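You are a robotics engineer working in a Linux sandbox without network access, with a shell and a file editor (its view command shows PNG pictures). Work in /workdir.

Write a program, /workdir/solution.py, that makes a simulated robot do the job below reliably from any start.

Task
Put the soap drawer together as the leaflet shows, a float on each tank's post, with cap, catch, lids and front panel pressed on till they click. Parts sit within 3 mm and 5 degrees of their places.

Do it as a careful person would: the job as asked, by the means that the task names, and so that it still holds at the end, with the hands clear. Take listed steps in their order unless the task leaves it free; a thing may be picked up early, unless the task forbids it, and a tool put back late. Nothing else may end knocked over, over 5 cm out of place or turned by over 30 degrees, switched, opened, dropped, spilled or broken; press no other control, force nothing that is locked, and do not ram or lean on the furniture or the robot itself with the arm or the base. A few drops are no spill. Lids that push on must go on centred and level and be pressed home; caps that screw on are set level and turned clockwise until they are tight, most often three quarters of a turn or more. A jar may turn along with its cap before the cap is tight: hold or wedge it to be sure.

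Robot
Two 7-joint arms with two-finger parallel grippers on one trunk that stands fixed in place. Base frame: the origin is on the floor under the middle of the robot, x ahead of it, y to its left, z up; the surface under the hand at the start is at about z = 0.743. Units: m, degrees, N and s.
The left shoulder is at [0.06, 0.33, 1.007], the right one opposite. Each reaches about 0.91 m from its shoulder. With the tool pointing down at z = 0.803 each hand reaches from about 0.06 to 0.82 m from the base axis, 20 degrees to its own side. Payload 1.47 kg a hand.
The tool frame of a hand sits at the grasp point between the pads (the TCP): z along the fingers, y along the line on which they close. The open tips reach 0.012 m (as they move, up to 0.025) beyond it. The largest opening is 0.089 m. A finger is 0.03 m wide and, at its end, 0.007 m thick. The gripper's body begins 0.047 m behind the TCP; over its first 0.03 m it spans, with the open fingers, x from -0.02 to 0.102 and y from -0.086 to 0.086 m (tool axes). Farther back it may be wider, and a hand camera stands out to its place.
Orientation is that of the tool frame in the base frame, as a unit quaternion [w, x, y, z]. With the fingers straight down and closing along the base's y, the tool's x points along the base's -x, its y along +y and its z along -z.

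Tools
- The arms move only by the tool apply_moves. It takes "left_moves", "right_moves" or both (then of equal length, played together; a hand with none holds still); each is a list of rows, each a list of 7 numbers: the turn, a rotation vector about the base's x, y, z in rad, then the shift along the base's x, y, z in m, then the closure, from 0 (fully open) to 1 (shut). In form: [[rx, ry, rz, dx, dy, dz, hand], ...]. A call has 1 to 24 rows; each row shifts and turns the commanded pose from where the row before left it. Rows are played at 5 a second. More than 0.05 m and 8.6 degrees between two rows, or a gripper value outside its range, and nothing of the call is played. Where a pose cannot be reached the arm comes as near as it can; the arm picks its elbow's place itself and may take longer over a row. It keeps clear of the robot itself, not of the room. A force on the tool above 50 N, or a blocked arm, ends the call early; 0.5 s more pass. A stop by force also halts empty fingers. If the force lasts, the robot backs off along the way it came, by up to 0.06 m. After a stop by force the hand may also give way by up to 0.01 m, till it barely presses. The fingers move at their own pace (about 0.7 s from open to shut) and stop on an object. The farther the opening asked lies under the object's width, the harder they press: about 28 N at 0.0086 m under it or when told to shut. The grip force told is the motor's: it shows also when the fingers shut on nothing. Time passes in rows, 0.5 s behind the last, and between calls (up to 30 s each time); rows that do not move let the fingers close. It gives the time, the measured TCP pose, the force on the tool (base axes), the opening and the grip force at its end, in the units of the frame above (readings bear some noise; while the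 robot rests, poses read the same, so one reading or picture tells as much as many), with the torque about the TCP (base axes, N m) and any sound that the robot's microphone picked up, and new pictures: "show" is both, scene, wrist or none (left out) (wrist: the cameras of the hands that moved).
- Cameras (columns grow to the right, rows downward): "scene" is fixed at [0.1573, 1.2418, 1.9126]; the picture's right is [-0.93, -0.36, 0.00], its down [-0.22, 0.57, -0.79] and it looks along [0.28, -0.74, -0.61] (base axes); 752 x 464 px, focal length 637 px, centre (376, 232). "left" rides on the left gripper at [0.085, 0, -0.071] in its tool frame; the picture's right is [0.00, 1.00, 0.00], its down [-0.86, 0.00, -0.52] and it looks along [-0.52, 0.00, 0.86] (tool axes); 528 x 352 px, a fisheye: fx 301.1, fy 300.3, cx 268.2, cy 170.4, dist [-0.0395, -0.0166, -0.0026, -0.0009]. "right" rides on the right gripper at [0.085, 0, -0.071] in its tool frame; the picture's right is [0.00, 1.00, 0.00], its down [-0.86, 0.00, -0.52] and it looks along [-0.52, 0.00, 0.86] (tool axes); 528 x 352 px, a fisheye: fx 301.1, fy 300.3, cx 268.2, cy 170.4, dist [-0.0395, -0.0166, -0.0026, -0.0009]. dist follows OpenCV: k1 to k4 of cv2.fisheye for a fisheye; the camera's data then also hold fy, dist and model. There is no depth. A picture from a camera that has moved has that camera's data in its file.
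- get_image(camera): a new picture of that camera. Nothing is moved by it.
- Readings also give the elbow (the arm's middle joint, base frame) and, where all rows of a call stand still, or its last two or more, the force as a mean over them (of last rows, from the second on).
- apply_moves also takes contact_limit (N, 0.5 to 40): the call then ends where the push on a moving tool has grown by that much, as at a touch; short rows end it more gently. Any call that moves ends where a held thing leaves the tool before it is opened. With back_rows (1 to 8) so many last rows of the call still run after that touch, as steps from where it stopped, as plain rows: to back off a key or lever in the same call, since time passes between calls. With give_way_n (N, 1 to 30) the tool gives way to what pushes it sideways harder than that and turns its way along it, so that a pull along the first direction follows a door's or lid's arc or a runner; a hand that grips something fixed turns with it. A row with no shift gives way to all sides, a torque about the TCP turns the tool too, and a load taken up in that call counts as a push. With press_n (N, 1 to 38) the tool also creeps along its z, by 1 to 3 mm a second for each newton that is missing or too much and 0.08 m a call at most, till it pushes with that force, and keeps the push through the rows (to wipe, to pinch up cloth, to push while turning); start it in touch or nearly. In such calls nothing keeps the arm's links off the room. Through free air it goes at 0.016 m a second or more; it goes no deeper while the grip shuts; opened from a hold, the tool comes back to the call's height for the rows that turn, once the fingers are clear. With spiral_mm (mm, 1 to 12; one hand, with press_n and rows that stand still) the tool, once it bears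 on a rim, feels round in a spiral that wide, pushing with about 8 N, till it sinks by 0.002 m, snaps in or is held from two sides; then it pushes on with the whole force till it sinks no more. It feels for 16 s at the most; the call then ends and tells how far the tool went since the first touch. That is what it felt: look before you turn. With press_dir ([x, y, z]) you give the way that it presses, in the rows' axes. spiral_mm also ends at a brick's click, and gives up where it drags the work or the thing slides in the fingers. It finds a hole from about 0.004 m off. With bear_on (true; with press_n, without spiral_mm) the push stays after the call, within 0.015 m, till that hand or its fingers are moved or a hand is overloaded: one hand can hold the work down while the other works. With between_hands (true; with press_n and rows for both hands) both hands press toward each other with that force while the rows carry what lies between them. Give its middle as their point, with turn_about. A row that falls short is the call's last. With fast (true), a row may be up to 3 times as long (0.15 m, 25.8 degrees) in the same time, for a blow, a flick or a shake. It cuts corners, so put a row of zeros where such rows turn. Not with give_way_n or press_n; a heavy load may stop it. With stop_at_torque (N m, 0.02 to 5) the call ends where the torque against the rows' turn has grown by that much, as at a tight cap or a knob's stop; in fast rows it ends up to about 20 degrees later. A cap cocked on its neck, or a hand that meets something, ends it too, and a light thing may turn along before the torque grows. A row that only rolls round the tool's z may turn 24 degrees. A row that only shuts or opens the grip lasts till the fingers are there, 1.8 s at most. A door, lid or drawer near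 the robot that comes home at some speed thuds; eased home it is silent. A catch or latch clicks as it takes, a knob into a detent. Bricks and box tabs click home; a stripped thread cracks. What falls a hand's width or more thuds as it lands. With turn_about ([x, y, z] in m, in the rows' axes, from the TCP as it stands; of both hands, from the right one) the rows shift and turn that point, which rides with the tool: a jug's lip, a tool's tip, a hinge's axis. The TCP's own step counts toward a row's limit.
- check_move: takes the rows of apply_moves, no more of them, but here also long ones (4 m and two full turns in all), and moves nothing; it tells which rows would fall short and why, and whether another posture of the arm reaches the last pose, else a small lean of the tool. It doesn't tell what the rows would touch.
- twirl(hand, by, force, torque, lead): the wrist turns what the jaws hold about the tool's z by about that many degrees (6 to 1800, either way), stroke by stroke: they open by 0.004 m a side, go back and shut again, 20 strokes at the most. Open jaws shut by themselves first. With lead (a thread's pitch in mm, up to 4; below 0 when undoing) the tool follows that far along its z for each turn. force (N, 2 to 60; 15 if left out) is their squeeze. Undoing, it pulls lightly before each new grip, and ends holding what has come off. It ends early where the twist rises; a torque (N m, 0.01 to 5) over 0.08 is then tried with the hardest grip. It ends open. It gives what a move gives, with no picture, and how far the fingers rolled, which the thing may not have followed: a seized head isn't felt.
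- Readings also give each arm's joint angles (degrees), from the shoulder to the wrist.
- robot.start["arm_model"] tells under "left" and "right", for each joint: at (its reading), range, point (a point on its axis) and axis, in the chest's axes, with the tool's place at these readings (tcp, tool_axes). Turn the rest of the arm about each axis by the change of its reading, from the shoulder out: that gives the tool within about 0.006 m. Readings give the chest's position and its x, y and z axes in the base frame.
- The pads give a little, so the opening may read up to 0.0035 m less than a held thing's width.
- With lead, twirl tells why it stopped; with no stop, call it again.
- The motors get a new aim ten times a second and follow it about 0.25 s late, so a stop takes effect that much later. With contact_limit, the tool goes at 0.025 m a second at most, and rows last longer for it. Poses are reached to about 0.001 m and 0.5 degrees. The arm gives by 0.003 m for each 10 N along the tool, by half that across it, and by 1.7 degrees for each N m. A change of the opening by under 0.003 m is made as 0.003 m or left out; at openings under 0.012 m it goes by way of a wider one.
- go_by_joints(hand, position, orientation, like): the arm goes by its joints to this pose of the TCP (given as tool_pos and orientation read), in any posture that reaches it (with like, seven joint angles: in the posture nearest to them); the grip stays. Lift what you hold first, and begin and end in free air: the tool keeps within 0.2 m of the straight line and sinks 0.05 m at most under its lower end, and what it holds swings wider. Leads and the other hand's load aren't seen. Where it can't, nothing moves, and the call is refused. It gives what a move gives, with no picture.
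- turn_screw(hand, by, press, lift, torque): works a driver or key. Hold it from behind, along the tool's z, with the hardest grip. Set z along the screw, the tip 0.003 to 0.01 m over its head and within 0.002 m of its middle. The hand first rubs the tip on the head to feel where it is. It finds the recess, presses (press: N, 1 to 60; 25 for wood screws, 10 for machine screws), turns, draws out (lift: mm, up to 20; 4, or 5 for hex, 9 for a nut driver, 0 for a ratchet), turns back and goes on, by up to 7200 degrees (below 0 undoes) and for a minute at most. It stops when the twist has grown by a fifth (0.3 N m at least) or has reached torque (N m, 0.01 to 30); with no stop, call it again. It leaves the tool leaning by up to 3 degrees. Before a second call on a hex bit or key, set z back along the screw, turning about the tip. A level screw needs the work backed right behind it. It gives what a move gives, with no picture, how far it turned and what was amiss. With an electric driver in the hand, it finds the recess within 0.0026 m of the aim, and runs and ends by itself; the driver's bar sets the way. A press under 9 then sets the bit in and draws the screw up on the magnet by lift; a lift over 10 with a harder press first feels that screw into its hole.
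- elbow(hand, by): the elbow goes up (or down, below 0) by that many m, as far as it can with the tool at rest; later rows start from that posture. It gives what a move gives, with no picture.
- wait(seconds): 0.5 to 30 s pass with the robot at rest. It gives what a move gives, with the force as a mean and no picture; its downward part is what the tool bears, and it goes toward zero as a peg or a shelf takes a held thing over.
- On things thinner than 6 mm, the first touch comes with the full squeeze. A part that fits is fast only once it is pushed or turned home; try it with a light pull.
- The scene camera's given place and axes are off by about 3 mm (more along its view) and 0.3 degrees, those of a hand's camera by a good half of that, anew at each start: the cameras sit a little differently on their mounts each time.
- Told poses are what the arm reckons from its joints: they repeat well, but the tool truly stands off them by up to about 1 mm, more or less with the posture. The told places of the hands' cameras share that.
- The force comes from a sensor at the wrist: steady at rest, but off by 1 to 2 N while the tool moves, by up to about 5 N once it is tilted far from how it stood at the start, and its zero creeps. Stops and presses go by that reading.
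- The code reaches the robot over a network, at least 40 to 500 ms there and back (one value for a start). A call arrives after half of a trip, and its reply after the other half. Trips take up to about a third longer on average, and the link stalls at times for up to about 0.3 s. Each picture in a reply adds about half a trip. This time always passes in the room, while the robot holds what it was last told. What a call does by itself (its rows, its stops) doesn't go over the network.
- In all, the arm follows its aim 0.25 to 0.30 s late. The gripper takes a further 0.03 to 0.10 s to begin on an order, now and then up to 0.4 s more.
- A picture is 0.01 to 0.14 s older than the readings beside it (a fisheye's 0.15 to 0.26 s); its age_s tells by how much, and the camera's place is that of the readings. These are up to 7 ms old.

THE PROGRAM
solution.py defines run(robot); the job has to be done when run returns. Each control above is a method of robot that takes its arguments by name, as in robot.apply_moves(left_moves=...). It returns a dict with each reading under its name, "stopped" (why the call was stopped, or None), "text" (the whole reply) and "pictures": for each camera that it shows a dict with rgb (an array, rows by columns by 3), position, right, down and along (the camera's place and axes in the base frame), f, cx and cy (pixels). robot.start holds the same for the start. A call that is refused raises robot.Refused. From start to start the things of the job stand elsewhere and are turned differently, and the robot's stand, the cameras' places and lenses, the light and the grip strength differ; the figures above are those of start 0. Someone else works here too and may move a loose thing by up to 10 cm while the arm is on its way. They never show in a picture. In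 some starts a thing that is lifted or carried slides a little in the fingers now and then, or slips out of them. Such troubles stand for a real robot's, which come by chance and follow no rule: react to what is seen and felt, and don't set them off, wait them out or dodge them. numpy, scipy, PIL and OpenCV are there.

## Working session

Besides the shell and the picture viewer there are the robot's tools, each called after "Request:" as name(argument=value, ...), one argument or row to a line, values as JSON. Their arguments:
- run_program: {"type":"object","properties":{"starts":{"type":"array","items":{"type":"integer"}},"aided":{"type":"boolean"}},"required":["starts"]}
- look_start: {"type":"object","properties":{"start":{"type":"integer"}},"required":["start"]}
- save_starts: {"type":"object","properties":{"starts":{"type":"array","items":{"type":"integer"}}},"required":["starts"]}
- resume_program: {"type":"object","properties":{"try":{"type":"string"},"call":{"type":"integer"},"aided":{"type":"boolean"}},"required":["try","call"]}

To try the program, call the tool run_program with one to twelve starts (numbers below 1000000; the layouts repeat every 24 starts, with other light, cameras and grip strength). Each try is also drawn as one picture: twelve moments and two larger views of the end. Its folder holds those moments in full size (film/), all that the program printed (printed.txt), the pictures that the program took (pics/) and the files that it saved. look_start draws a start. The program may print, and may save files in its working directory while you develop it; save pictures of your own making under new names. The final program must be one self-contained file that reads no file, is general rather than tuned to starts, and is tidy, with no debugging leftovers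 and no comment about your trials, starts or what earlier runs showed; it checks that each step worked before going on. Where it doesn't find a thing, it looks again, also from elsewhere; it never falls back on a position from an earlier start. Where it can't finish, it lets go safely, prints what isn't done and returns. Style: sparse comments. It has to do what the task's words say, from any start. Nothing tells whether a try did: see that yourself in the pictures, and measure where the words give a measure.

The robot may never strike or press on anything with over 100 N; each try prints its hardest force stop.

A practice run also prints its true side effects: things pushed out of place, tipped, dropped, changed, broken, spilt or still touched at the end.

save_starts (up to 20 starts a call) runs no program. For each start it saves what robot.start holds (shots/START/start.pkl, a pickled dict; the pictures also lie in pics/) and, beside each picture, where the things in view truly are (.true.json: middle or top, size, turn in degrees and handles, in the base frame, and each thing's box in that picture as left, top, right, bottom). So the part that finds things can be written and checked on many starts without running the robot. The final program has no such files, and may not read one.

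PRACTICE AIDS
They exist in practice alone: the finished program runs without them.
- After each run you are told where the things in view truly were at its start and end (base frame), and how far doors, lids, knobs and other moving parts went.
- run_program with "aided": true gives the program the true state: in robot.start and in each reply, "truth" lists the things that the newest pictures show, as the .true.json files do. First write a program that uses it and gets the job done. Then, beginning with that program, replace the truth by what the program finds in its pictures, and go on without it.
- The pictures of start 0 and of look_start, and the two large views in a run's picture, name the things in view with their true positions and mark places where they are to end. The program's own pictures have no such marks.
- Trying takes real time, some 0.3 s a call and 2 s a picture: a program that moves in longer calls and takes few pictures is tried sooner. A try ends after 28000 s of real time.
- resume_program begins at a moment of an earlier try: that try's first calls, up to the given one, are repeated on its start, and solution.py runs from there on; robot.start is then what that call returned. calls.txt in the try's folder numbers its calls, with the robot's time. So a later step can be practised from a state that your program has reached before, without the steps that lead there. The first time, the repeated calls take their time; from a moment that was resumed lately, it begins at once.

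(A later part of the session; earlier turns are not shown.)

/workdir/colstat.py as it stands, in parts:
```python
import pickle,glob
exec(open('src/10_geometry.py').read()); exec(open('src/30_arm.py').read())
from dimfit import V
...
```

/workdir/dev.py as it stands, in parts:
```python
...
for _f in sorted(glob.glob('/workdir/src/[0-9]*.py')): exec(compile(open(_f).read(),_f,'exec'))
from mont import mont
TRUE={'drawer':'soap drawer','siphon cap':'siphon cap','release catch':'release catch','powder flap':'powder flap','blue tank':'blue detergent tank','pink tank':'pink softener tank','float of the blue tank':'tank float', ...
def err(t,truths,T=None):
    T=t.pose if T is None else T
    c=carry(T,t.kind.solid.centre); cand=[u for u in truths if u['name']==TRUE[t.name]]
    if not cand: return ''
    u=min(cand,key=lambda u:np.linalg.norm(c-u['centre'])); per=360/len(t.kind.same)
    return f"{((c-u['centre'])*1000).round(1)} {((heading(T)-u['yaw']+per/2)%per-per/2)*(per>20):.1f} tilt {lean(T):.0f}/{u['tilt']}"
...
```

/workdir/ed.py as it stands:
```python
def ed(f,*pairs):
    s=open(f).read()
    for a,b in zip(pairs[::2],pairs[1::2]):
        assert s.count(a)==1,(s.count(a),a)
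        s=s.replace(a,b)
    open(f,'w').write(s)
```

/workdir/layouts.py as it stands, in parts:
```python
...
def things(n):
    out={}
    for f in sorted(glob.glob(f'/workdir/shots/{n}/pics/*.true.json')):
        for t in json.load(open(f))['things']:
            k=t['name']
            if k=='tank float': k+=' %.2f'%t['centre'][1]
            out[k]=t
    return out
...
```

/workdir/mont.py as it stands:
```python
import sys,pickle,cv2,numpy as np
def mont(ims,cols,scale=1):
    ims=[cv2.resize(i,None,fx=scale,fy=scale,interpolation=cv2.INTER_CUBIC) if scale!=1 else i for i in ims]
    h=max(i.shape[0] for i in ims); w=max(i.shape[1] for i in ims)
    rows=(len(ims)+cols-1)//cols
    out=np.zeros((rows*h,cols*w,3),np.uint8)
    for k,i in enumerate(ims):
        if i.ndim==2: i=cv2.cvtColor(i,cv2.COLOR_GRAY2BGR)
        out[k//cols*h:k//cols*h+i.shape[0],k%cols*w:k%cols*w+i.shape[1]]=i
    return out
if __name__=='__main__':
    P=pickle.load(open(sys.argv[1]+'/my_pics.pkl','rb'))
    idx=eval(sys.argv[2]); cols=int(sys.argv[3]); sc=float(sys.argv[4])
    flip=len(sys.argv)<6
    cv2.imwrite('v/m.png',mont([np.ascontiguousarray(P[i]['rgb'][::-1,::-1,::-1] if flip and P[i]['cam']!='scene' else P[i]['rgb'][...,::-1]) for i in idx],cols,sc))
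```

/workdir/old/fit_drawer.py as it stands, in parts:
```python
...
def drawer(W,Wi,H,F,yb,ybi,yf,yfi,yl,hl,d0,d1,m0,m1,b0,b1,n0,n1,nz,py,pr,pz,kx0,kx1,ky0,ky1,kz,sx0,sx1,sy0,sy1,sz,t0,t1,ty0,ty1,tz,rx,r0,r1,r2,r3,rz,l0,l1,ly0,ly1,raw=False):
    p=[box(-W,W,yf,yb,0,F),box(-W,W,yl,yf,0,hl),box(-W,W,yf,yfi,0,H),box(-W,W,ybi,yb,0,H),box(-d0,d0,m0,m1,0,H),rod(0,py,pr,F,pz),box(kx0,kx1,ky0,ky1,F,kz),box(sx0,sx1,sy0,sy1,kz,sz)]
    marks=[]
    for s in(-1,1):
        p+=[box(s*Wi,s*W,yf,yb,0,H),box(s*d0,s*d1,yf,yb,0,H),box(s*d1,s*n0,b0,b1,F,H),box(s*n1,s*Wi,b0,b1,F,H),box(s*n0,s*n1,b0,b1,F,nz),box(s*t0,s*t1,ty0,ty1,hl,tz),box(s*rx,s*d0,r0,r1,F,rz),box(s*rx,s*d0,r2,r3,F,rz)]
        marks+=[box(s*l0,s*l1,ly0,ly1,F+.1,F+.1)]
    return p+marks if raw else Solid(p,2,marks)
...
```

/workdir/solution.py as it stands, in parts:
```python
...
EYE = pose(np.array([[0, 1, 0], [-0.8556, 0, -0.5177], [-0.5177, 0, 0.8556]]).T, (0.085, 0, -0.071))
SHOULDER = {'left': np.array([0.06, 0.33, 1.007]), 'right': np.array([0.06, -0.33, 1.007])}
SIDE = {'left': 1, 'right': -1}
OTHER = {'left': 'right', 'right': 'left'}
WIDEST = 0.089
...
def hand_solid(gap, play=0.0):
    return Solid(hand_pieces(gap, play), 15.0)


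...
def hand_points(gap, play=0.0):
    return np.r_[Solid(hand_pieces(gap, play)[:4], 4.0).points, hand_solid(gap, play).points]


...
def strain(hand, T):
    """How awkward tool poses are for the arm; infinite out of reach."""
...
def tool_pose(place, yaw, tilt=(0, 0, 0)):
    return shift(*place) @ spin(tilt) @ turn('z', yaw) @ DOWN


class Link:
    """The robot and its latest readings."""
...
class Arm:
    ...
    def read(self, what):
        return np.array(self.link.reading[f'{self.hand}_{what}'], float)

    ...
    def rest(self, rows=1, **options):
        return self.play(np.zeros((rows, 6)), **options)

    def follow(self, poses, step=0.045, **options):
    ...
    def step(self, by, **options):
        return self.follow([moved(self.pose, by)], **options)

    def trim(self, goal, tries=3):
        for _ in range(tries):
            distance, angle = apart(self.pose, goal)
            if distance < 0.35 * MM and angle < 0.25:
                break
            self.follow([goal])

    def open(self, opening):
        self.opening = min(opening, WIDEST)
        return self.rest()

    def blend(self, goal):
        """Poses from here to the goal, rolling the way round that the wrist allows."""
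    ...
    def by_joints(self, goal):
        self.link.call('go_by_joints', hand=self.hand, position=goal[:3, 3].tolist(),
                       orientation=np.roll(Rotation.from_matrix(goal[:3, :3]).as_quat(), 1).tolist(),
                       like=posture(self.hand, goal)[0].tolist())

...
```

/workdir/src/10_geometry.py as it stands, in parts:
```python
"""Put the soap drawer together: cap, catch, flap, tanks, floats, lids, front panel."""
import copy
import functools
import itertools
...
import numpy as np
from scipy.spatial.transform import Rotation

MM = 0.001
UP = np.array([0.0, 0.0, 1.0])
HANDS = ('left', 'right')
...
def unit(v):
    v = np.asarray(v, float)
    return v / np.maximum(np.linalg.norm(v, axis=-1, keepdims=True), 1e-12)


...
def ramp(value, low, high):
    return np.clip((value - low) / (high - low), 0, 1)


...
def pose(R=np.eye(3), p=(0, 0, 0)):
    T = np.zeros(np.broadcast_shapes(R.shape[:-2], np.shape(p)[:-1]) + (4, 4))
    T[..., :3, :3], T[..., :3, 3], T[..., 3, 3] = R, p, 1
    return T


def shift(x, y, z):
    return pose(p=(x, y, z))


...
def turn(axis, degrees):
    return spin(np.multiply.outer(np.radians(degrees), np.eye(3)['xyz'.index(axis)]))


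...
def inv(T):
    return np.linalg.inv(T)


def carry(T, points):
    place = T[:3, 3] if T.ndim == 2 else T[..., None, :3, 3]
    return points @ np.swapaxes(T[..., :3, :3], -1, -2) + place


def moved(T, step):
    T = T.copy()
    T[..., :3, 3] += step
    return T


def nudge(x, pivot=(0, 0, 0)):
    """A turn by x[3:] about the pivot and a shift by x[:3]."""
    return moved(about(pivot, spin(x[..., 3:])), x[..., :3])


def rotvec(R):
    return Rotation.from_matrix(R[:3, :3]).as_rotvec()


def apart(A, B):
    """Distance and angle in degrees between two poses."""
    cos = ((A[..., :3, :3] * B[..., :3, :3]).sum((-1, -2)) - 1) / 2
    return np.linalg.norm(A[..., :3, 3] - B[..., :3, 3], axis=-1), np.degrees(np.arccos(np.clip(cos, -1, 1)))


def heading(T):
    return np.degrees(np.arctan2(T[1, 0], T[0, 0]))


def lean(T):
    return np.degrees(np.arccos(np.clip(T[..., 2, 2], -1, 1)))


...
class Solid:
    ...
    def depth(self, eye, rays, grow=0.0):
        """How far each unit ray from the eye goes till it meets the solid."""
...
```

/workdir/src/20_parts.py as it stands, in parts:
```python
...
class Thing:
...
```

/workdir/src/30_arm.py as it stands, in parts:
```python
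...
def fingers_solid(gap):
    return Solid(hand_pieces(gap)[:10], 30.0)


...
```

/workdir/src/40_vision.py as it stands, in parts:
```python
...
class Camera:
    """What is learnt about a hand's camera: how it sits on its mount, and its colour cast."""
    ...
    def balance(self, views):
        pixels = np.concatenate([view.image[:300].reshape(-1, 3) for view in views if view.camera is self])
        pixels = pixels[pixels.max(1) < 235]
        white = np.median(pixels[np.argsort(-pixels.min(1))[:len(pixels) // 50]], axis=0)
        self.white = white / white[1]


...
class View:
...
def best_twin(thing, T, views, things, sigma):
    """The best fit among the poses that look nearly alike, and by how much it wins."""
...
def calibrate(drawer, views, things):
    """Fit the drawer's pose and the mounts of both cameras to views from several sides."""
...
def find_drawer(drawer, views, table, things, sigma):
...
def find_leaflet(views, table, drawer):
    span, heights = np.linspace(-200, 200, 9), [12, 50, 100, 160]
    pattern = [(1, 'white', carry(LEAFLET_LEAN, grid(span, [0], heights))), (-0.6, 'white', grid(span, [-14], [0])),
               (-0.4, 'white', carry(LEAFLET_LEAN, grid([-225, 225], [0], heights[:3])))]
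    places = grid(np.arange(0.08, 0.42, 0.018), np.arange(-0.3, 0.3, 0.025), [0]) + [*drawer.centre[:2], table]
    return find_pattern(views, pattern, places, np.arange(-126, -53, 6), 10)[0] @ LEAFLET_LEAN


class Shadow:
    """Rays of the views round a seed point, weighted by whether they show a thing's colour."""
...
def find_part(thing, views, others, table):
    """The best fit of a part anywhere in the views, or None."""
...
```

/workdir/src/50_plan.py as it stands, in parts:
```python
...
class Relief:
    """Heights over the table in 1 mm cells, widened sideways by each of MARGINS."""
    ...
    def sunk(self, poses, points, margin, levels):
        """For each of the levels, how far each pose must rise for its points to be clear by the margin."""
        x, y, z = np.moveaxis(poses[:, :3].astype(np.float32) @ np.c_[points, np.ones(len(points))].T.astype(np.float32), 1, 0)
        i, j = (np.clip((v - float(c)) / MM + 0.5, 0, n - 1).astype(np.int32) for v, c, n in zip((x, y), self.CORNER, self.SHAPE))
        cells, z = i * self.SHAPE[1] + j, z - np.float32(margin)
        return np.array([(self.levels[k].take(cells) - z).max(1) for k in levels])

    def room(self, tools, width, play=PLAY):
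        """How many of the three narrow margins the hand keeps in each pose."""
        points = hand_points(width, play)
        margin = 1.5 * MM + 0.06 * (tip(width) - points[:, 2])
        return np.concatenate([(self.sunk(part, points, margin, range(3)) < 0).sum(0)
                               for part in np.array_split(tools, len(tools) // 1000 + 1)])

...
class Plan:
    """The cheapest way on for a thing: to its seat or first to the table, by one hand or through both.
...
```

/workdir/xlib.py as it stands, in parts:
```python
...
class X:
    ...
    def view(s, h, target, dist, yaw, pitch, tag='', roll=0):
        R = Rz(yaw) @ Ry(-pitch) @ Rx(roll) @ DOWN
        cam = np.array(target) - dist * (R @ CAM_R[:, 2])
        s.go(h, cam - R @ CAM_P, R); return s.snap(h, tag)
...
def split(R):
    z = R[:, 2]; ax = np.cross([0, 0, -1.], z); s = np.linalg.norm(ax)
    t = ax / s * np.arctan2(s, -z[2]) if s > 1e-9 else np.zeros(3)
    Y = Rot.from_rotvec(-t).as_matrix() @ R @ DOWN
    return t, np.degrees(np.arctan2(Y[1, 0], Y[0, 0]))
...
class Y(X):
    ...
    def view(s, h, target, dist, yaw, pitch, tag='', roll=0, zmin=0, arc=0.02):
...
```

```bash
cd /workdir && cat > src/60_bench.py <<'EOF'


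# ---------------------------------------------------------------- moving about and looking

TILTS = [np.zeros(3)] + [np.radians(tilt) * T[:3, 0] for tilt in (12, 24, 36, 48) for T in ROUND[::2]]
POINTINGS = np.array([tool_pose((0, 0, 0), yaw, tilt) for tilt in TILTS for yaw in range(0, 360, 15)])
SURVEYS = [[(0.57, y, 1.09, 38) for y in (0.44, -0.37, 0.17, -0.1)],
           [(0.5, y, 1.06, 12) for y in (0.56, -0.46, 0.28, -0.22, 0.04)]]
ON_MAT = np.array([50 * MM, 50 * MM, 0.4 * MM, 0.002, 0.002, 1.0])


class Retry(Exception):
    """A step didn't go as planned."""


def limb(hand, T):
    """Points along an arm and at its camera."""
    place, flange = T[..., :3, 3], T[..., :3, 3] - 0.25 * T[..., :3, 2]
    return np.stack([place, (place + flange) / 2, (T @ EYE)[..., :3, 3]]
                    + [flange + f * (SHOULDER[hand] + 0.2 * UP - flange) for f in (0, 0.15, 0.3, 0.5)], -2)


class Bench:
    """Both arms, and what is known of the things on the table."""

    def __init__(self, robot):
        self.link = Link(robot)
        self.arms = {hand: Arm(self.link, hand) for hand in HANDS}
        self.cameras = {hand: Camera() for hand in HANDS}
        self.table = 0.743
        self.drawer = Thing('drawer', DRAWER, 'white')
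        self.leaflet, self.stand = Thing('leaflet', LEAFLET, 'white'), Thing('stand', STAND, None)
        named = {'drawer': self.drawer}
        for name, kind, colour, base, place, way_in in STEPS:
            named[name] = Thing(name, kind, colour, named[base], place, way_in)
        self.parts = list(named.values())[1:]
        self.load = self.holder = self.grip = None

    def known(self, but=None):
        return [thing for thing in (self.drawer, self.leaflet, self.stand, *self.parts)
                if thing.pose is not None and thing is not but]

    def relief(self, but=None):
        return Relief(self.known(but), self.table)

    def put(self, thing, T):
        """Note a new pose of a thing, and of all that is mounted on it."""
        for part in self.parts:
            if part.mounted and part.base is thing:
                self.put(part, T @ inv(thing.pose) @ part.pose)
        thing.pose = T

    def check(self, reply):
        """Follow the load after a move, and notice if it is gone."""
        if self.load:
            arm, thing = self.arms[self.holder], self.load
            self.put(thing, arm.pose @ inv(self.grip.tools))
            if 'left the tool' in (reply['stopped'] or '') or arm.gap < self.grip.width - 5 * MM:
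                self.load = self.holder = thing.pose = None
                raise Retry(f'the {thing.name} slipped out of the fingers')
        return reply

    def travel(self, hand, goal):
        """Go to a pose over everything that is in the way."""
        arm, load = self.arms[hand], self.load if hand == self.holder else None
        points = hand_points(round(max(arm.gap, arm.opening), 3))
        if load:
            points = np.r_[points, carry(inv(self.grip.tools), load.kind.solid.points)]
        relief = self.relief(load)
        for _ in range(3):
            poses = arm.blend(goal)
            need = maximum_filter1d(relief.sunk(poses, points, 15 * MM, [3])[0].clip(0), 3)
            poses[:, 2, 3] += np.minimum(np.maximum.accumulate(need), np.maximum.accumulate(need[::-1])[::-1])
            reply = self.check(arm.follow([*poses[int(need[0] == 0):]] + [goal] * int(need[-1] > 0)))
            distance, angle = apart(arm.pose, goal)
            if distance < 6 * MM and angle < 3:
                return
            self.check(arm.step(0.09 * UP + 0.02 * unit((SHOULDER[hand] - arm.pose[:3, 3]) * [1, 1, 0])))
            if 'force' in (reply['stopped'] or ''):
                break
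            self.unwind(hand)
        raise Retry(f'the {hand} hand did not get through')

    def unwind(self, hand):
        """Bring the arm back into its plain posture where it stands."""
        with contextlib.suppress(self.link.robot.Refused):
            self.arms[hand].by_joints(self.arms[hand].pose)
        self.check(self.link.reading)

    def park(self, hand):
        middle = 0.1 if self.drawer.pose is None else self.drawer.centre[1]
        goal = tool_pose((0.6, np.clip(middle + 0.55 * SIDE[hand], -0.65, 0.65), 1.0), 180, (0, -0.2, 0))
        if apart(self.arms[hand].pose, goal)[0] > 0.02:
            self.travel(hand, goal)
            if abs(self.arms[hand].read('joint angles')[2]) > 25:
                self.unwind(hand)

    def photo(self, hand):
        arm, other = self.arms[hand], self.arms[OTHER[hand]]
        reply = self.check(arm.rest(show='wrist'))
        hands = [(fingers_solid(round(arm.gap, 3)), arm.pose), (hand_solid(round(other.gap, 3)), other.pose)]
        return View(reply['pictures'][hand], self.cameras[hand], hands)

    def look_at(self, thing, earlier=(), hands=HANDS, wish=None, T=None):
        """A close view of a thing (or of it as if at T) from another side than the earlier ones."""
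        T = thing.pose if T is None else T
        centre, points = carry(T, thing.kind.centre), carry(T, thing.kind.hull.points)
        relief, options = self.relief(), []
        tools = POINTINGS.copy()
        tools[:, :3, 3] = centre - tools[:, :3, :3] @ carry(EYE, np.array([0, -0.06, 1]) * (0.17 + 0.65 * thing.kind.radius + 0.05 * bool(self.load)))
        tools = tools[relief.sunk(tools, hand_points(WIDEST), 12 * MM, [3])[0] < 0]
        eyes = (tools @ EYE)[:, :3, 3]
        sides = unit(eyes - centre)
        plain = (np.degrees(np.arcsin(sides[:, 2])) - (40 if self.load else 55)) ** 2 / 600
        plain += sum(3 * ramp(sides @ unit(view.eye - centre), 0.4, 1) for view in earlier)
        for hand in hands:
            cost = plain + strain(hand, tools)
            cost += apart(tools, self.arms[hand].pose)[1] / 180 if wish is None else (apart(tools, wish)[1] / 25) ** 2
            options += [(cost[k], hand, k) for k in np.argsort(cost)[:150] if np.isfinite(cost[k])]
        blocks = [(other.kind.solid, other.pose) for other in self.known(thing)]
        if self.load:
            blocks.append((hand_solid(self.grip.width), self.arms[self.holder].pose))
        best = (np.inf,)
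        for cost, hand, k in sorted(options):
            if cost < best[0] and not (self.load and self.crowds(hand, tools[k])):
                far = np.linalg.norm(points - eyes[k], axis=1)
                hidden = np.any([solid.depth(carry(inv(P), eyes[k]), unit(points - eyes[k]) @ P[:3, :3]) < far - 2 * MM
                                 for solid, P in blocks], axis=0)
                best = min(best, (cost + 5 * hidden.mean(), hand, k))
        if best[0] == np.inf:
            return []
        _, hand, k = best
        if not self.load:
            self.park(OTHER[hand])
        self.arms[hand].opening = WIDEST
        self.travel(hand, tools[k])
        return [self.photo(hand)]

    def crowds(self, hand, goal):
        """Whether the way to a pose comes near the other arm."""
        other = limb(OTHER[hand], self.arms[OTHER[hand]].pose)

        def near(poses):
            return np.linalg.norm(limb(hand, poses)[..., None, :] - other, axis=-1).min() < 0.125
        return near(goal) or near(self.arms[hand].blend(goal))

    def overview(self, stations):
        views = []
        for x, y, z, pitch in stations:
            hand = HANDS[y < 0]
            if self.drawer.pose is not None and self.arms[hand].pose[2, 3] < 0.98:
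                self.park(hand)
            if abs(self.arms[OTHER[hand]].pose[1, 3] - y) < 0.33 or self.arms[OTHER[hand]].pose[2, 3] < 0.95:
                self.park(OTHER[hand])
            if self.arms[hand].opening < WIDEST:
                self.arms[hand].open(WIDEST)
            with contextlib.suppress(self.link.robot.Refused):
                self.arms[hand].by_joints(tool_pose((x, y, z), 180, (0, -np.radians(pitch), 0)))
            views.append(self.photo(hand))
        return views

    def first_look(self):
        views = []
        for stations in SURVEYS:
            views += self.overview(stations)
            for camera in self.cameras.values():
                camera.balance(views)
            fit = find_drawer(self.drawer, views, self.table, [], ON_MAT + [0, 0, 0.02, 0, 0, 0])
            if fit.match > 0.5 and fit.merit > 150:
                break
        else:
            raise Retry('the drawer is nowhere in sight')
        self.drawer.pose, self.drawer.sigma, self.table = fit.pose, ON_MAT, fit.pose[2, 3] - MAT
        self.leaflet.pose = find_leaflet(views, self.table, self.drawer)
        self.find_missing(views)
        close = []
        for hand in HANDS[::-1]:
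            out = self.drawer.centre - SHOULDER[hand]
            for yaw in np.degrees(np.arctan2(out[1], out[0])) + np.array([45, 180, 315]):
                close += self.look_at(self.drawer, hands=[hand], wish=tool_pose((0, 0, 0), yaw))
        fit = Fit(self.drawer, self.drawer.pose, close[-1:], self.known(), ANYHOW, FAR)
        if fit.match < 0.5 or apart(fit.pose, self.drawer.pose)[0] > 9 * MM:
            raise Retry('the drawer has moved')
        calibrate(self.drawer, views + close, self.known())
        self.table = self.drawer.pose[2, 3] - MAT
        for thing in self.parts + [self.stand]:
            thing.pose = None
        self.find_missing(views)

    def find_missing(self, views):
        for thing in sorted(self.parts, key=lambda part: -part.kind.radius):
            fit = None if thing.pose is not None else find_part(thing, views, self.known(), self.table)
            if fit:
                self.adopt(thing, fit, views)

    def adopt(self, thing, fit, views):
        fit, lead = best_twin(thing, fit.pose, views, self.known(), fit.sigma)
        thing.pose, thing.sigma, thing.sure = fit.pose, fit.sigma, lead > 12 and fit.sigma is not ANYHOW
        if thing.kind is FLAP and lean(fit.pose) < 15 and fit.sigma is not ANYHOW:
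            self.stand.pose = shift(*fit.pose[:2, 3], self.table) @ turn('z', heading(fit.pose))

    def review(self, views):
        """Compare the views with what is known; forget or find again what is no longer in its place."""
        changed = False
        for thing in [self.drawer] + self.parts:
            if thing.pose is None or thing.mounted or thing is self.load:
                continue
            fit = Fit(thing, thing.pose, views, self.known(), np.array([1.5 * MM] * 3 + [0.02] * 3), (3, 2))
            if fit.seen > 20 + 300 * thing.kind.radius and fit.match < 0.4:
                changed = True
                if thing is self.drawer:
                    found = find_drawer(thing, views, self.table, [], ON_MAT)
                    if found.match > 0.55 and found.merit > fit.merit + 50:
                        self.put(thing, found.pose)
                else:
                    thing.pose = None
        return changed

    def survey(self, wanted):
        """Look over the whole table, from more places if the wanted thing doesn't show."""
        views = []
        for stations in SURVEYS:
            views += self.overview(stations)
            self.review(views)
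            self.find_missing(views)
            if wanted.pose is not None:
                return
        raise Retry(f'the {wanted.name} is nowhere in sight')

    def inspect(self, thing):
        """Make sure how a thing lies, by close views from several sides."""
        views = []
        for count in range(1, 5):
            views += self.look_at(thing, views)
            if count > 1:
                thing.pose = None
                fit = find_part(thing, views, self.known(), self.table)
                if not fit:
                    raise Retry(f'the {thing.name} is not where it was seen')
                self.adopt(thing, fit, views)
                if thing.sure or count > 2 and len(thing.kind.twins) == 1:
                    break
        thing.sure = True
EOF
cat > src/70_job.py <<'EOF'


# ---------------------------------------------------------------- the job

class Job(Bench):
    def backed(self, hand, tool, relief):
        """The pose behind a grasp from which the open hand sees it and is clear of all things."""
        poses = tool @ pose(p=-np.arange(0.07, 0.16, 0.01)[:, None] * UP)
        return poses[np.argmax(np.r_[relief.sunk(poses[:-1], hand_points(WIDEST), 8 * MM, [2])[0] < 0, True])]

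    def close_on(self, hand, thing, tool, grip, opening):
        """From behind the grasp, go round the thing and shut; returns the grip as it came out."""
        arm, behind = self.arms[hand], self.arms[hand].pose
        arm.open(opening)
        arm.follow([tool @ shift(0, 0, -0.035)])
        arm.trim(tool @ shift(0, 0, -0.035), 1)
        reply = arm.follow([tool], 0.005, contact_limit=7)
        if reply['stopped'] and apart(arm.pose, tool)[0] > 2.5 * MM:
            arm.follow([behind])
            raise Retry(f'the fingers met something at the {thing.name}')
        if not reply['stopped']:
            arm.trim(tool, 1)
        arm.open(0)
        if not -4.5 * MM < arm.gap - grip.width < 3 * MM or arm.gap < 0.5 * MM:
            arm.open(max(opening, arm.gap + 6 * MM))
            arm.follow([behind])
            raise Retry(f'the fingers missed the {thing.name}')
        off, grip = inv(tool) @ arm.pose, copy.copy(grip)
        grip.tools = grip.tools @ nudge(np.r_[off[:3, 3], rotvec(off)] * [1, 0, 1, 0, 1, grip.round])
        return grip

    def pick(self, thing, plan):
        hand, arm, grip = plan.hand, self.arms[plan.hand], plan.grip
        self.park(OTHER[hand])
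        arm.opening = WIDEST
        self.travel(hand, self.backed(hand, thing.pose @ plan.stance @ grip.tools, self.relief()))
        views = [self.photo(hand)]
        sigma = np.array([1.5 * MM] * 3 + [0.05] * 3) if thing.sigma is ANYHOW else thing.sigma
        fit = Fit(thing, thing.pose, views, self.known(), sigma, FAR[1:])
        distance, angle = apart(fit.pose, thing.pose)
        note('pick', thing.name, fit.match, fit.seen, distance / MM, angle)
        if fit.match < 0.6 or distance > 4 * MM:
            thing.pose = None
            self.find_missing(views)
            thing.sure = False
            raise Retry(f'the {thing.name} has moved')
        self.put(thing, fit.pose)
        if self.review(views):
            self.survey(thing)
            raise Retry('something has moved')
        tool = thing.pose @ plan.stance @ grip.tools
        play = 22 if lean(plan.stance) % 180 > 2 else [3, 3, 5, 9][self.relief(thing).room(tool[None], grip.width)[0]]
        self.shunned.append(tool)
        self.grip = self.close_on(hand, thing, tool, grip, grip.width + 2 * play * MM)
        self.shunned.pop()
        self.load, self.holder, thing.mounted = thing, hand, False
        self.check(arm.step(15 * MM * (thing.pose[:3, 2] if thing.kind is FLAP and lean(thing.pose) < 15 else UP), step=0.008))

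    def let_go(self):
        """Open the fingers a little and draw them back."""
        arm, thing = self.arms[self.holder], self.load
        self.load = self.holder = None
        play = [2, 3, 5, 8][self.relief(thing).room(arm.pose[None], self.grip.width)[0]]
        arm.open(arm.gap + 2 * play * MM)
        arm.follow([arm.pose @ shift(0, 0, -0.01), arm.pose @ shift(0, 0, -0.03), self.backed(arm.hand, arm.pose, self.relief())])

    def measure_load(self, views):
        """Fit how the load sits between the pads; tells whether that is clear from the views."""
        thing, grip, tool = self.load, self.grip, self.arms[self.holder].pose
        frame, others = pose(tool[:3, :3], carry(thing.pose, grip.contact)), self.known(thing)
        snug = np.array([0.6 * MM, 0.4 * MM, 0.6 * MM, 0.008, 0.02, 0.04 if grip.round else 0.008])
        slid = np.array([8 * MM, 0.4 * MM, 8 * MM, 0.01, 0.3, 0.3 if grip.round else 0.01])
        score = Shadow(thing, views, thing.centre, others)
        poses = frame @ nudge(RANDOM.normal(size=(1500, 6)) * slid * RANDOM.uniform(0, 1, (1500, 1))) @ inv(frame) @ thing.pose
        fit = Fit(thing, thing.pose, views, others, snug, NEAR, frame)
        loose = max((Fit(thing, T, views, others, slid, FAR, frame) for T in (thing.pose, poses[score(poses).argmax()])),
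                    key=lambda fit: fit.merit)
        has_slid = loose.merit > fit.merit + 4 + 0.04 * fit.seen
        note('load', thing.name, len(views), fit.match, fit.merit, loose.match, loose.merit, fit.seen, loose.spread[:3] / MM,
             *[np.r_[(inv(frame) @ f.pose @ inv(thing.pose) @ frame)[:3, 3] / MM, np.degrees(rotvec(inv(frame) @ f.pose @ inv(thing.pose) @ frame))] for f in (fit, loose)])
        fit = loose if has_slid else fit
        if fit.match > 0.5:
            self.put(thing, fit.pose)
            grip.tools, grip.contact = inv(fit.pose) @ tool, carry(inv(fit.pose), frame[:3, 3])
        return fit.match > 0.5 if len(views) > 1 else fit.match > 0.6 and not has_slid and loose.spread[[0, 2]].max() < 2 * MM

    def pass_over(self, thing, plan):
        giver, taker = plan.hand, OTHER[plan.hand]
        self.travel(giver, plan.air @ self.grip.tools)
        views = [self.photo(giver)]
        self.measure_load(views)
        self.arms[taker].opening = WIDEST
        for back in (0.15, 0.08):
            self.travel(taker, thing.pose @ plan.turn @ plan.last_grip.tools @ shift(0, 0, -back))
        views.append(self.photo(taker))
        if not self.measure_load(views):
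            raise Retry(f'the {thing.name} does not sit in the hand as it should')
        tool = thing.pose @ plan.turn @ plan.last_grip.tools
        grip = self.close_on(taker, thing, tool, plan.last_grip, plan.last_grip.width + 14 * MM)
        self.arms[giver].open(self.grip.width + 12 * MM)
        self.holder, self.grip = taker, grip
        self.check(self.arms[giver].follow([self.arms[giver].pose @ shift(0, 0, -back) for back in (0.01, 0.03, 0.15)]))
        self.park(giver)

    def set_down(self, thing, plan):
        arm = self.arms[self.holder]
        self.travel(arm.hand, moved(plan.goal @ self.grip.tools, 0.025 * UP))
        self.measure_load([self.photo(arm.hand)])
        self.check(arm.follow([moved(plan.goal @ self.grip.tools, 0.008 * UP)]))
        self.check(arm.step(-0.012 * UP, step=0.002, contact_limit=3))
        thing.sigma, thing.sure = ON_TABLE, True
        self.let_go()

    def line_up(self, thing, place, doubt):
        """Hover over the seat, and measure both the load and what it goes on."""
        hand = self.holder
        self.travel(hand, moved(thing.base.pose @ place @ self.grip.tools, (thing.way_in + 0.018) * UP))
        views = [self.photo(hand)]
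        if not self.measure_load(views) or doubt:
            views += self.look_at(thing, views, [OTHER[hand]])
            clear = self.measure_load(views)
            self.park(OTHER[hand])
        for base in dict.fromkeys((self.drawer, thing.base)):
            sigma = ON_MAT if base is self.drawer else np.array([0.5 * MM, 0.5 * MM, 0.2 * MM, 0.002, 0.002, 0.005])
            fit = Fit(base, base.pose, views[:1], self.known(), sigma)
            note('base', base.name, fit.match, fit.seen, (fit.pose - base.pose)[:3, 3] / MM, apart(fit.pose, base.pose)[1])
            self.put(base, fit.pose)

    def insert(self, thing, plan):
        arm = self.arms[self.holder]
        place = inv(thing.base.pose) @ plan.goal
        short = carry(place, thing.kind.centre)[2] - carry(thing.place, thing.kind.centre)[2]
        place = moved(place, -short * UP)

        def height():
            return thing.centre[2] - carry(thing.seat, thing.kind.centre)[2]

        def tell(tag):
            note(tag, (thing.centre - carry(thing.seat, thing.kind.centre)) / MM, arm.read('force'), arm.gap / MM, self.link.reading['text'].split('\nt:')[0][:400])

        self.line_up(thing, place, False)
        goal = thing.base.pose @ place @ self.grip.tools
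        self.check(arm.follow([moved(goal, (thing.way_in + h) * UP) for h in (0.016, 0.005)]))
        arm.trim(moved(goal, (thing.way_in + 0.005) * UP))
        self.check(arm.step((short - MM - thing.way_in - 0.005) * UP, step=0.003, contact_limit=5))
        tell('down')
        if height() > short + 2 * MM or thing.kind.clicks:
            for force in (8, 20, 36):
                self.check(arm.rest(10, press_n=force, press_dir=[0, 0, -1]))
                tell(f'press {force}')
                if not thing.kind.clicks:
                    break
                if height() > thing.way_in - 2 * MM:
                    self.check(arm.rest(4, press_n=10, press_dir=[0, 0, -1], spiral_mm=3))
                    tell('spiral')
        self.check(arm.rest(4, press_n=1, press_dir=[0, 0, -1]))
        tell('ease')
        self.let_go()
        thing.pose, thing.mounted = thing.base.pose @ place, True
        arm.open(WIDEST)
        fit = Fit(thing, thing.pose, [self.photo(arm.hand)], self.known(), np.array([1.5 * MM, 1.5 * MM, 5 * MM, 0.05, 0.05, 0.05]))
        note('verify', fit.match, fit.seen, (fit.pose - thing.pose)[:3, 3] / MM, apart(fit.pose, thing.pose)[1])
        thing.done = True

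    def advance(self, thing):
        """Take the thing one leg of its way."""
        if not self.load:
            if thing.pose is None:
                self.survey(thing)
            if not thing.sure:
                self.inspect(thing)
        plan = Plan(thing, self.relief(thing), self.drawer, self.load and (self.holder, self.grip), self.shunned)
        if plan.cost == np.inf:
            raise Retry(f'there is no way to take the {thing.name} to its place')
        note('plan', thing.name, plan.cost, plan.hand, plan.seats, plan.air is not None, 180 - lean(plan.goal @ plan.last_grip.tools), plan.grip.width / MM)
        if not self.load:
            self.pick(thing, plan)
        if plan.air is not None:
            self.pass_over(thing, plan)
        if plan.seats:
            self.insert(thing, plan)
        else:
            self.set_down(thing, plan)

    def assemble(self):
        self.first_look()
        for thing in self.parts:
            self.shunned = []
            floats = [part for part in self.parts if part.kind is FLOAT and not part.mounted and part.pose is not None]
            if thing.kind is FLOAT and len(floats) == 2:
                a, b = floats
                if (a.centre - b.centre)[1] * (a.seat - b.seat)[1, 3] < 0:
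                    for name in ('pose', 'sigma', 'sure'):
                        a.__dict__[name], b.__dict__[name] = b.__dict__[name], a.__dict__[name]
            for _ in range(6):
                try:
                    self.advance(thing)
                except Retry as trouble:
                    print(trouble)
                if thing.done:
                    break
            else:
                break
        for hand in HANDS:
            self.park(hand)


def run(robot):
    Job(robot).assemble()
EOF
python3 - <<'EOF'
from ed import ed
ed('src/10_geometry.py',"import copy\n","import contextlib\nimport copy\n","from scipy.spatial","from scipy.ndimage import maximum_filter1d\nfrom scipy.spatial")
EOF
cat > hook.py <<'EOF'


import pickle, traceback, time
LOG, PICS, JOB = [], [], []
def _f(a):
    if isinstance(a, (float, np.floating)): return f'{a:.2f}'
    if isinstance(a, np.ndarray): return '[' + ' '.join(f'{v:.1f}' for v in a.ravel()) + ']'
    return str(a).replace('\n', '|')
def note(*a): LOG.append(f'{JOB[0].link.count:3d} {JOB[0].link.reading["t"]:5.0f} ' + ' '.join(map(_f, a)))
_print = print
def print(*a): _print(*a); note('##', *a)
_call, _photo, _run, _init = Link.call, Bench.photo, run, Bench.__init__
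Link.count = 0
def call(self, name, **k):
    self.count += 1
    try: r = _call(self, name, **k)
    except Exception as e: note('REFUSED', name, e); raise
    extra = {key: v for key, v in r.items() if not key.startswith(('left_', 'right_', 'chest')) and key not in ('t', 'text', 'pictures', 'truth', 'stopped')}
    if r['stopped'] or extra: note('   >', (r['stopped'] or '')[:90], extra or '')
    return r
def photo(self, hand):
    v = _photo(self, hand)
    PICS.append(dict(v.picture, cam=hand, call=self.link.count, tool=self.arms[hand].pose, gap=self.arms[hand].gap, other=(self.arms[OTHER[hand]].gap, self.arms[OTHER[hand]].pose), truth=self.link.reading.get('truth'),
                     poses={t.name: t.pose for t in self.known()}, table=self.table, load=self.load and (self.load.name, self.holder, {k: v for k, v in self.grip.__dict__.items() if k != 'kind'}), mounted=[t.name for t in self.parts if t.mounted]))
    note('photo', len(PICS) - 1, hand, 'j', self.arms[hand].read('joint angles').round().astype(int).tolist())
    return v
def init(self, robot): JOB.append(self); _init(self, robot)
Link.call, Bench.photo, Bench.__init__ = call, photo, init
def run(robot):
    t0 = time.process_time()
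    try: _run(robot)
    except Exception: _print(traceback.format_exc()[-900:])
    note('cpu', time.process_time() - t0)
    open('log.txt', 'w').write('\n'.join(LOG) + '\n')
    pickle.dump((PICS, {h: (c.mount, c.white) for h, c in JOB[0].cameras.items()}), open('rec.pkl', 'wb'))
EOF
cat > build.sh <<'EOF'
#!/bin/bash
cd /workdir; cat src/[0-9]*.py hook.py > solution.py; python3 -c "import solution"; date
EOF
chmod +x build.sh; ./build.sh; sed -i 's/^from mont import mont/from mont import mont\ndef note(*a): pass/' dev.py
cat > t_survey.py <<'EOF'
from dev import *
for f in sorted(glob.glob(sys.argv[1])):
    views=load(f); truths=[u for v in views for u in v.picture['truth']]
    sv=[v for v in views if v.picture['tag']=='survey']; sv=sv[:1]+sv[2:]; t0=time.time()
    class R: start={}
    b=Bench(R); fit=find_drawer(b.drawer,sv,0.743,[],ON_MAT+[0,0,0.02,0,0,0]); b.drawer.pose=fit.pose
    calibrate(b.drawer,views,[]); b.table=b.drawer.pose[2,3]-MAT; b.leaflet.pose=find_leaflet(sv,b.table,b.drawer); t1=time.time(); b.find_missing(sv)
    print(f,err(b.drawer,truths),round(t1-t0,1),round(time.time()-t1,1))
    for t in b.parts:
        e='MISSING' if t.pose is None else err(t,truths)
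        if t.pose is None or not t.sure or np.abs(np.array(e[1:e.index(']')].split(),float)).max()>2: print('   ',t.name,e,t.sure)
EOF
python3 t_survey.py 'runs/007*'
```

```text
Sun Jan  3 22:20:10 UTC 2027
runs/007_start24 [-0.1  0.5  0.8] -0.2 tilt 0/0 2.0 4.4
    blue tank [-0.3  0.9  2.2] 0.1 tilt 0/0 True
runs/007_start26 [ 0.1 -0.3 -0.1] 0.4 tilt 0/0 1.9 3.9
runs/007_start31 [-0.  -0.6 -0.3] 0.3 tilt 0/0 2.0 4.1
runs/007_start33 [0.1 0.5 0.3] -0.2 tilt 0/0 2.0 6.1
    front panel MISSING False
runs/007_start40 [-0.7  0.1  0.1] 0.4 tilt 0/0 1.9 6.5
    float of the pink tank MISSING False
runs/007_start47 [-0.5  0.2 -0.1] 0.5 tilt 0/0 1.9 3.7
    front panel [-0.1 -0.5 -0.9] 0.1 tilt 90/90 False
```

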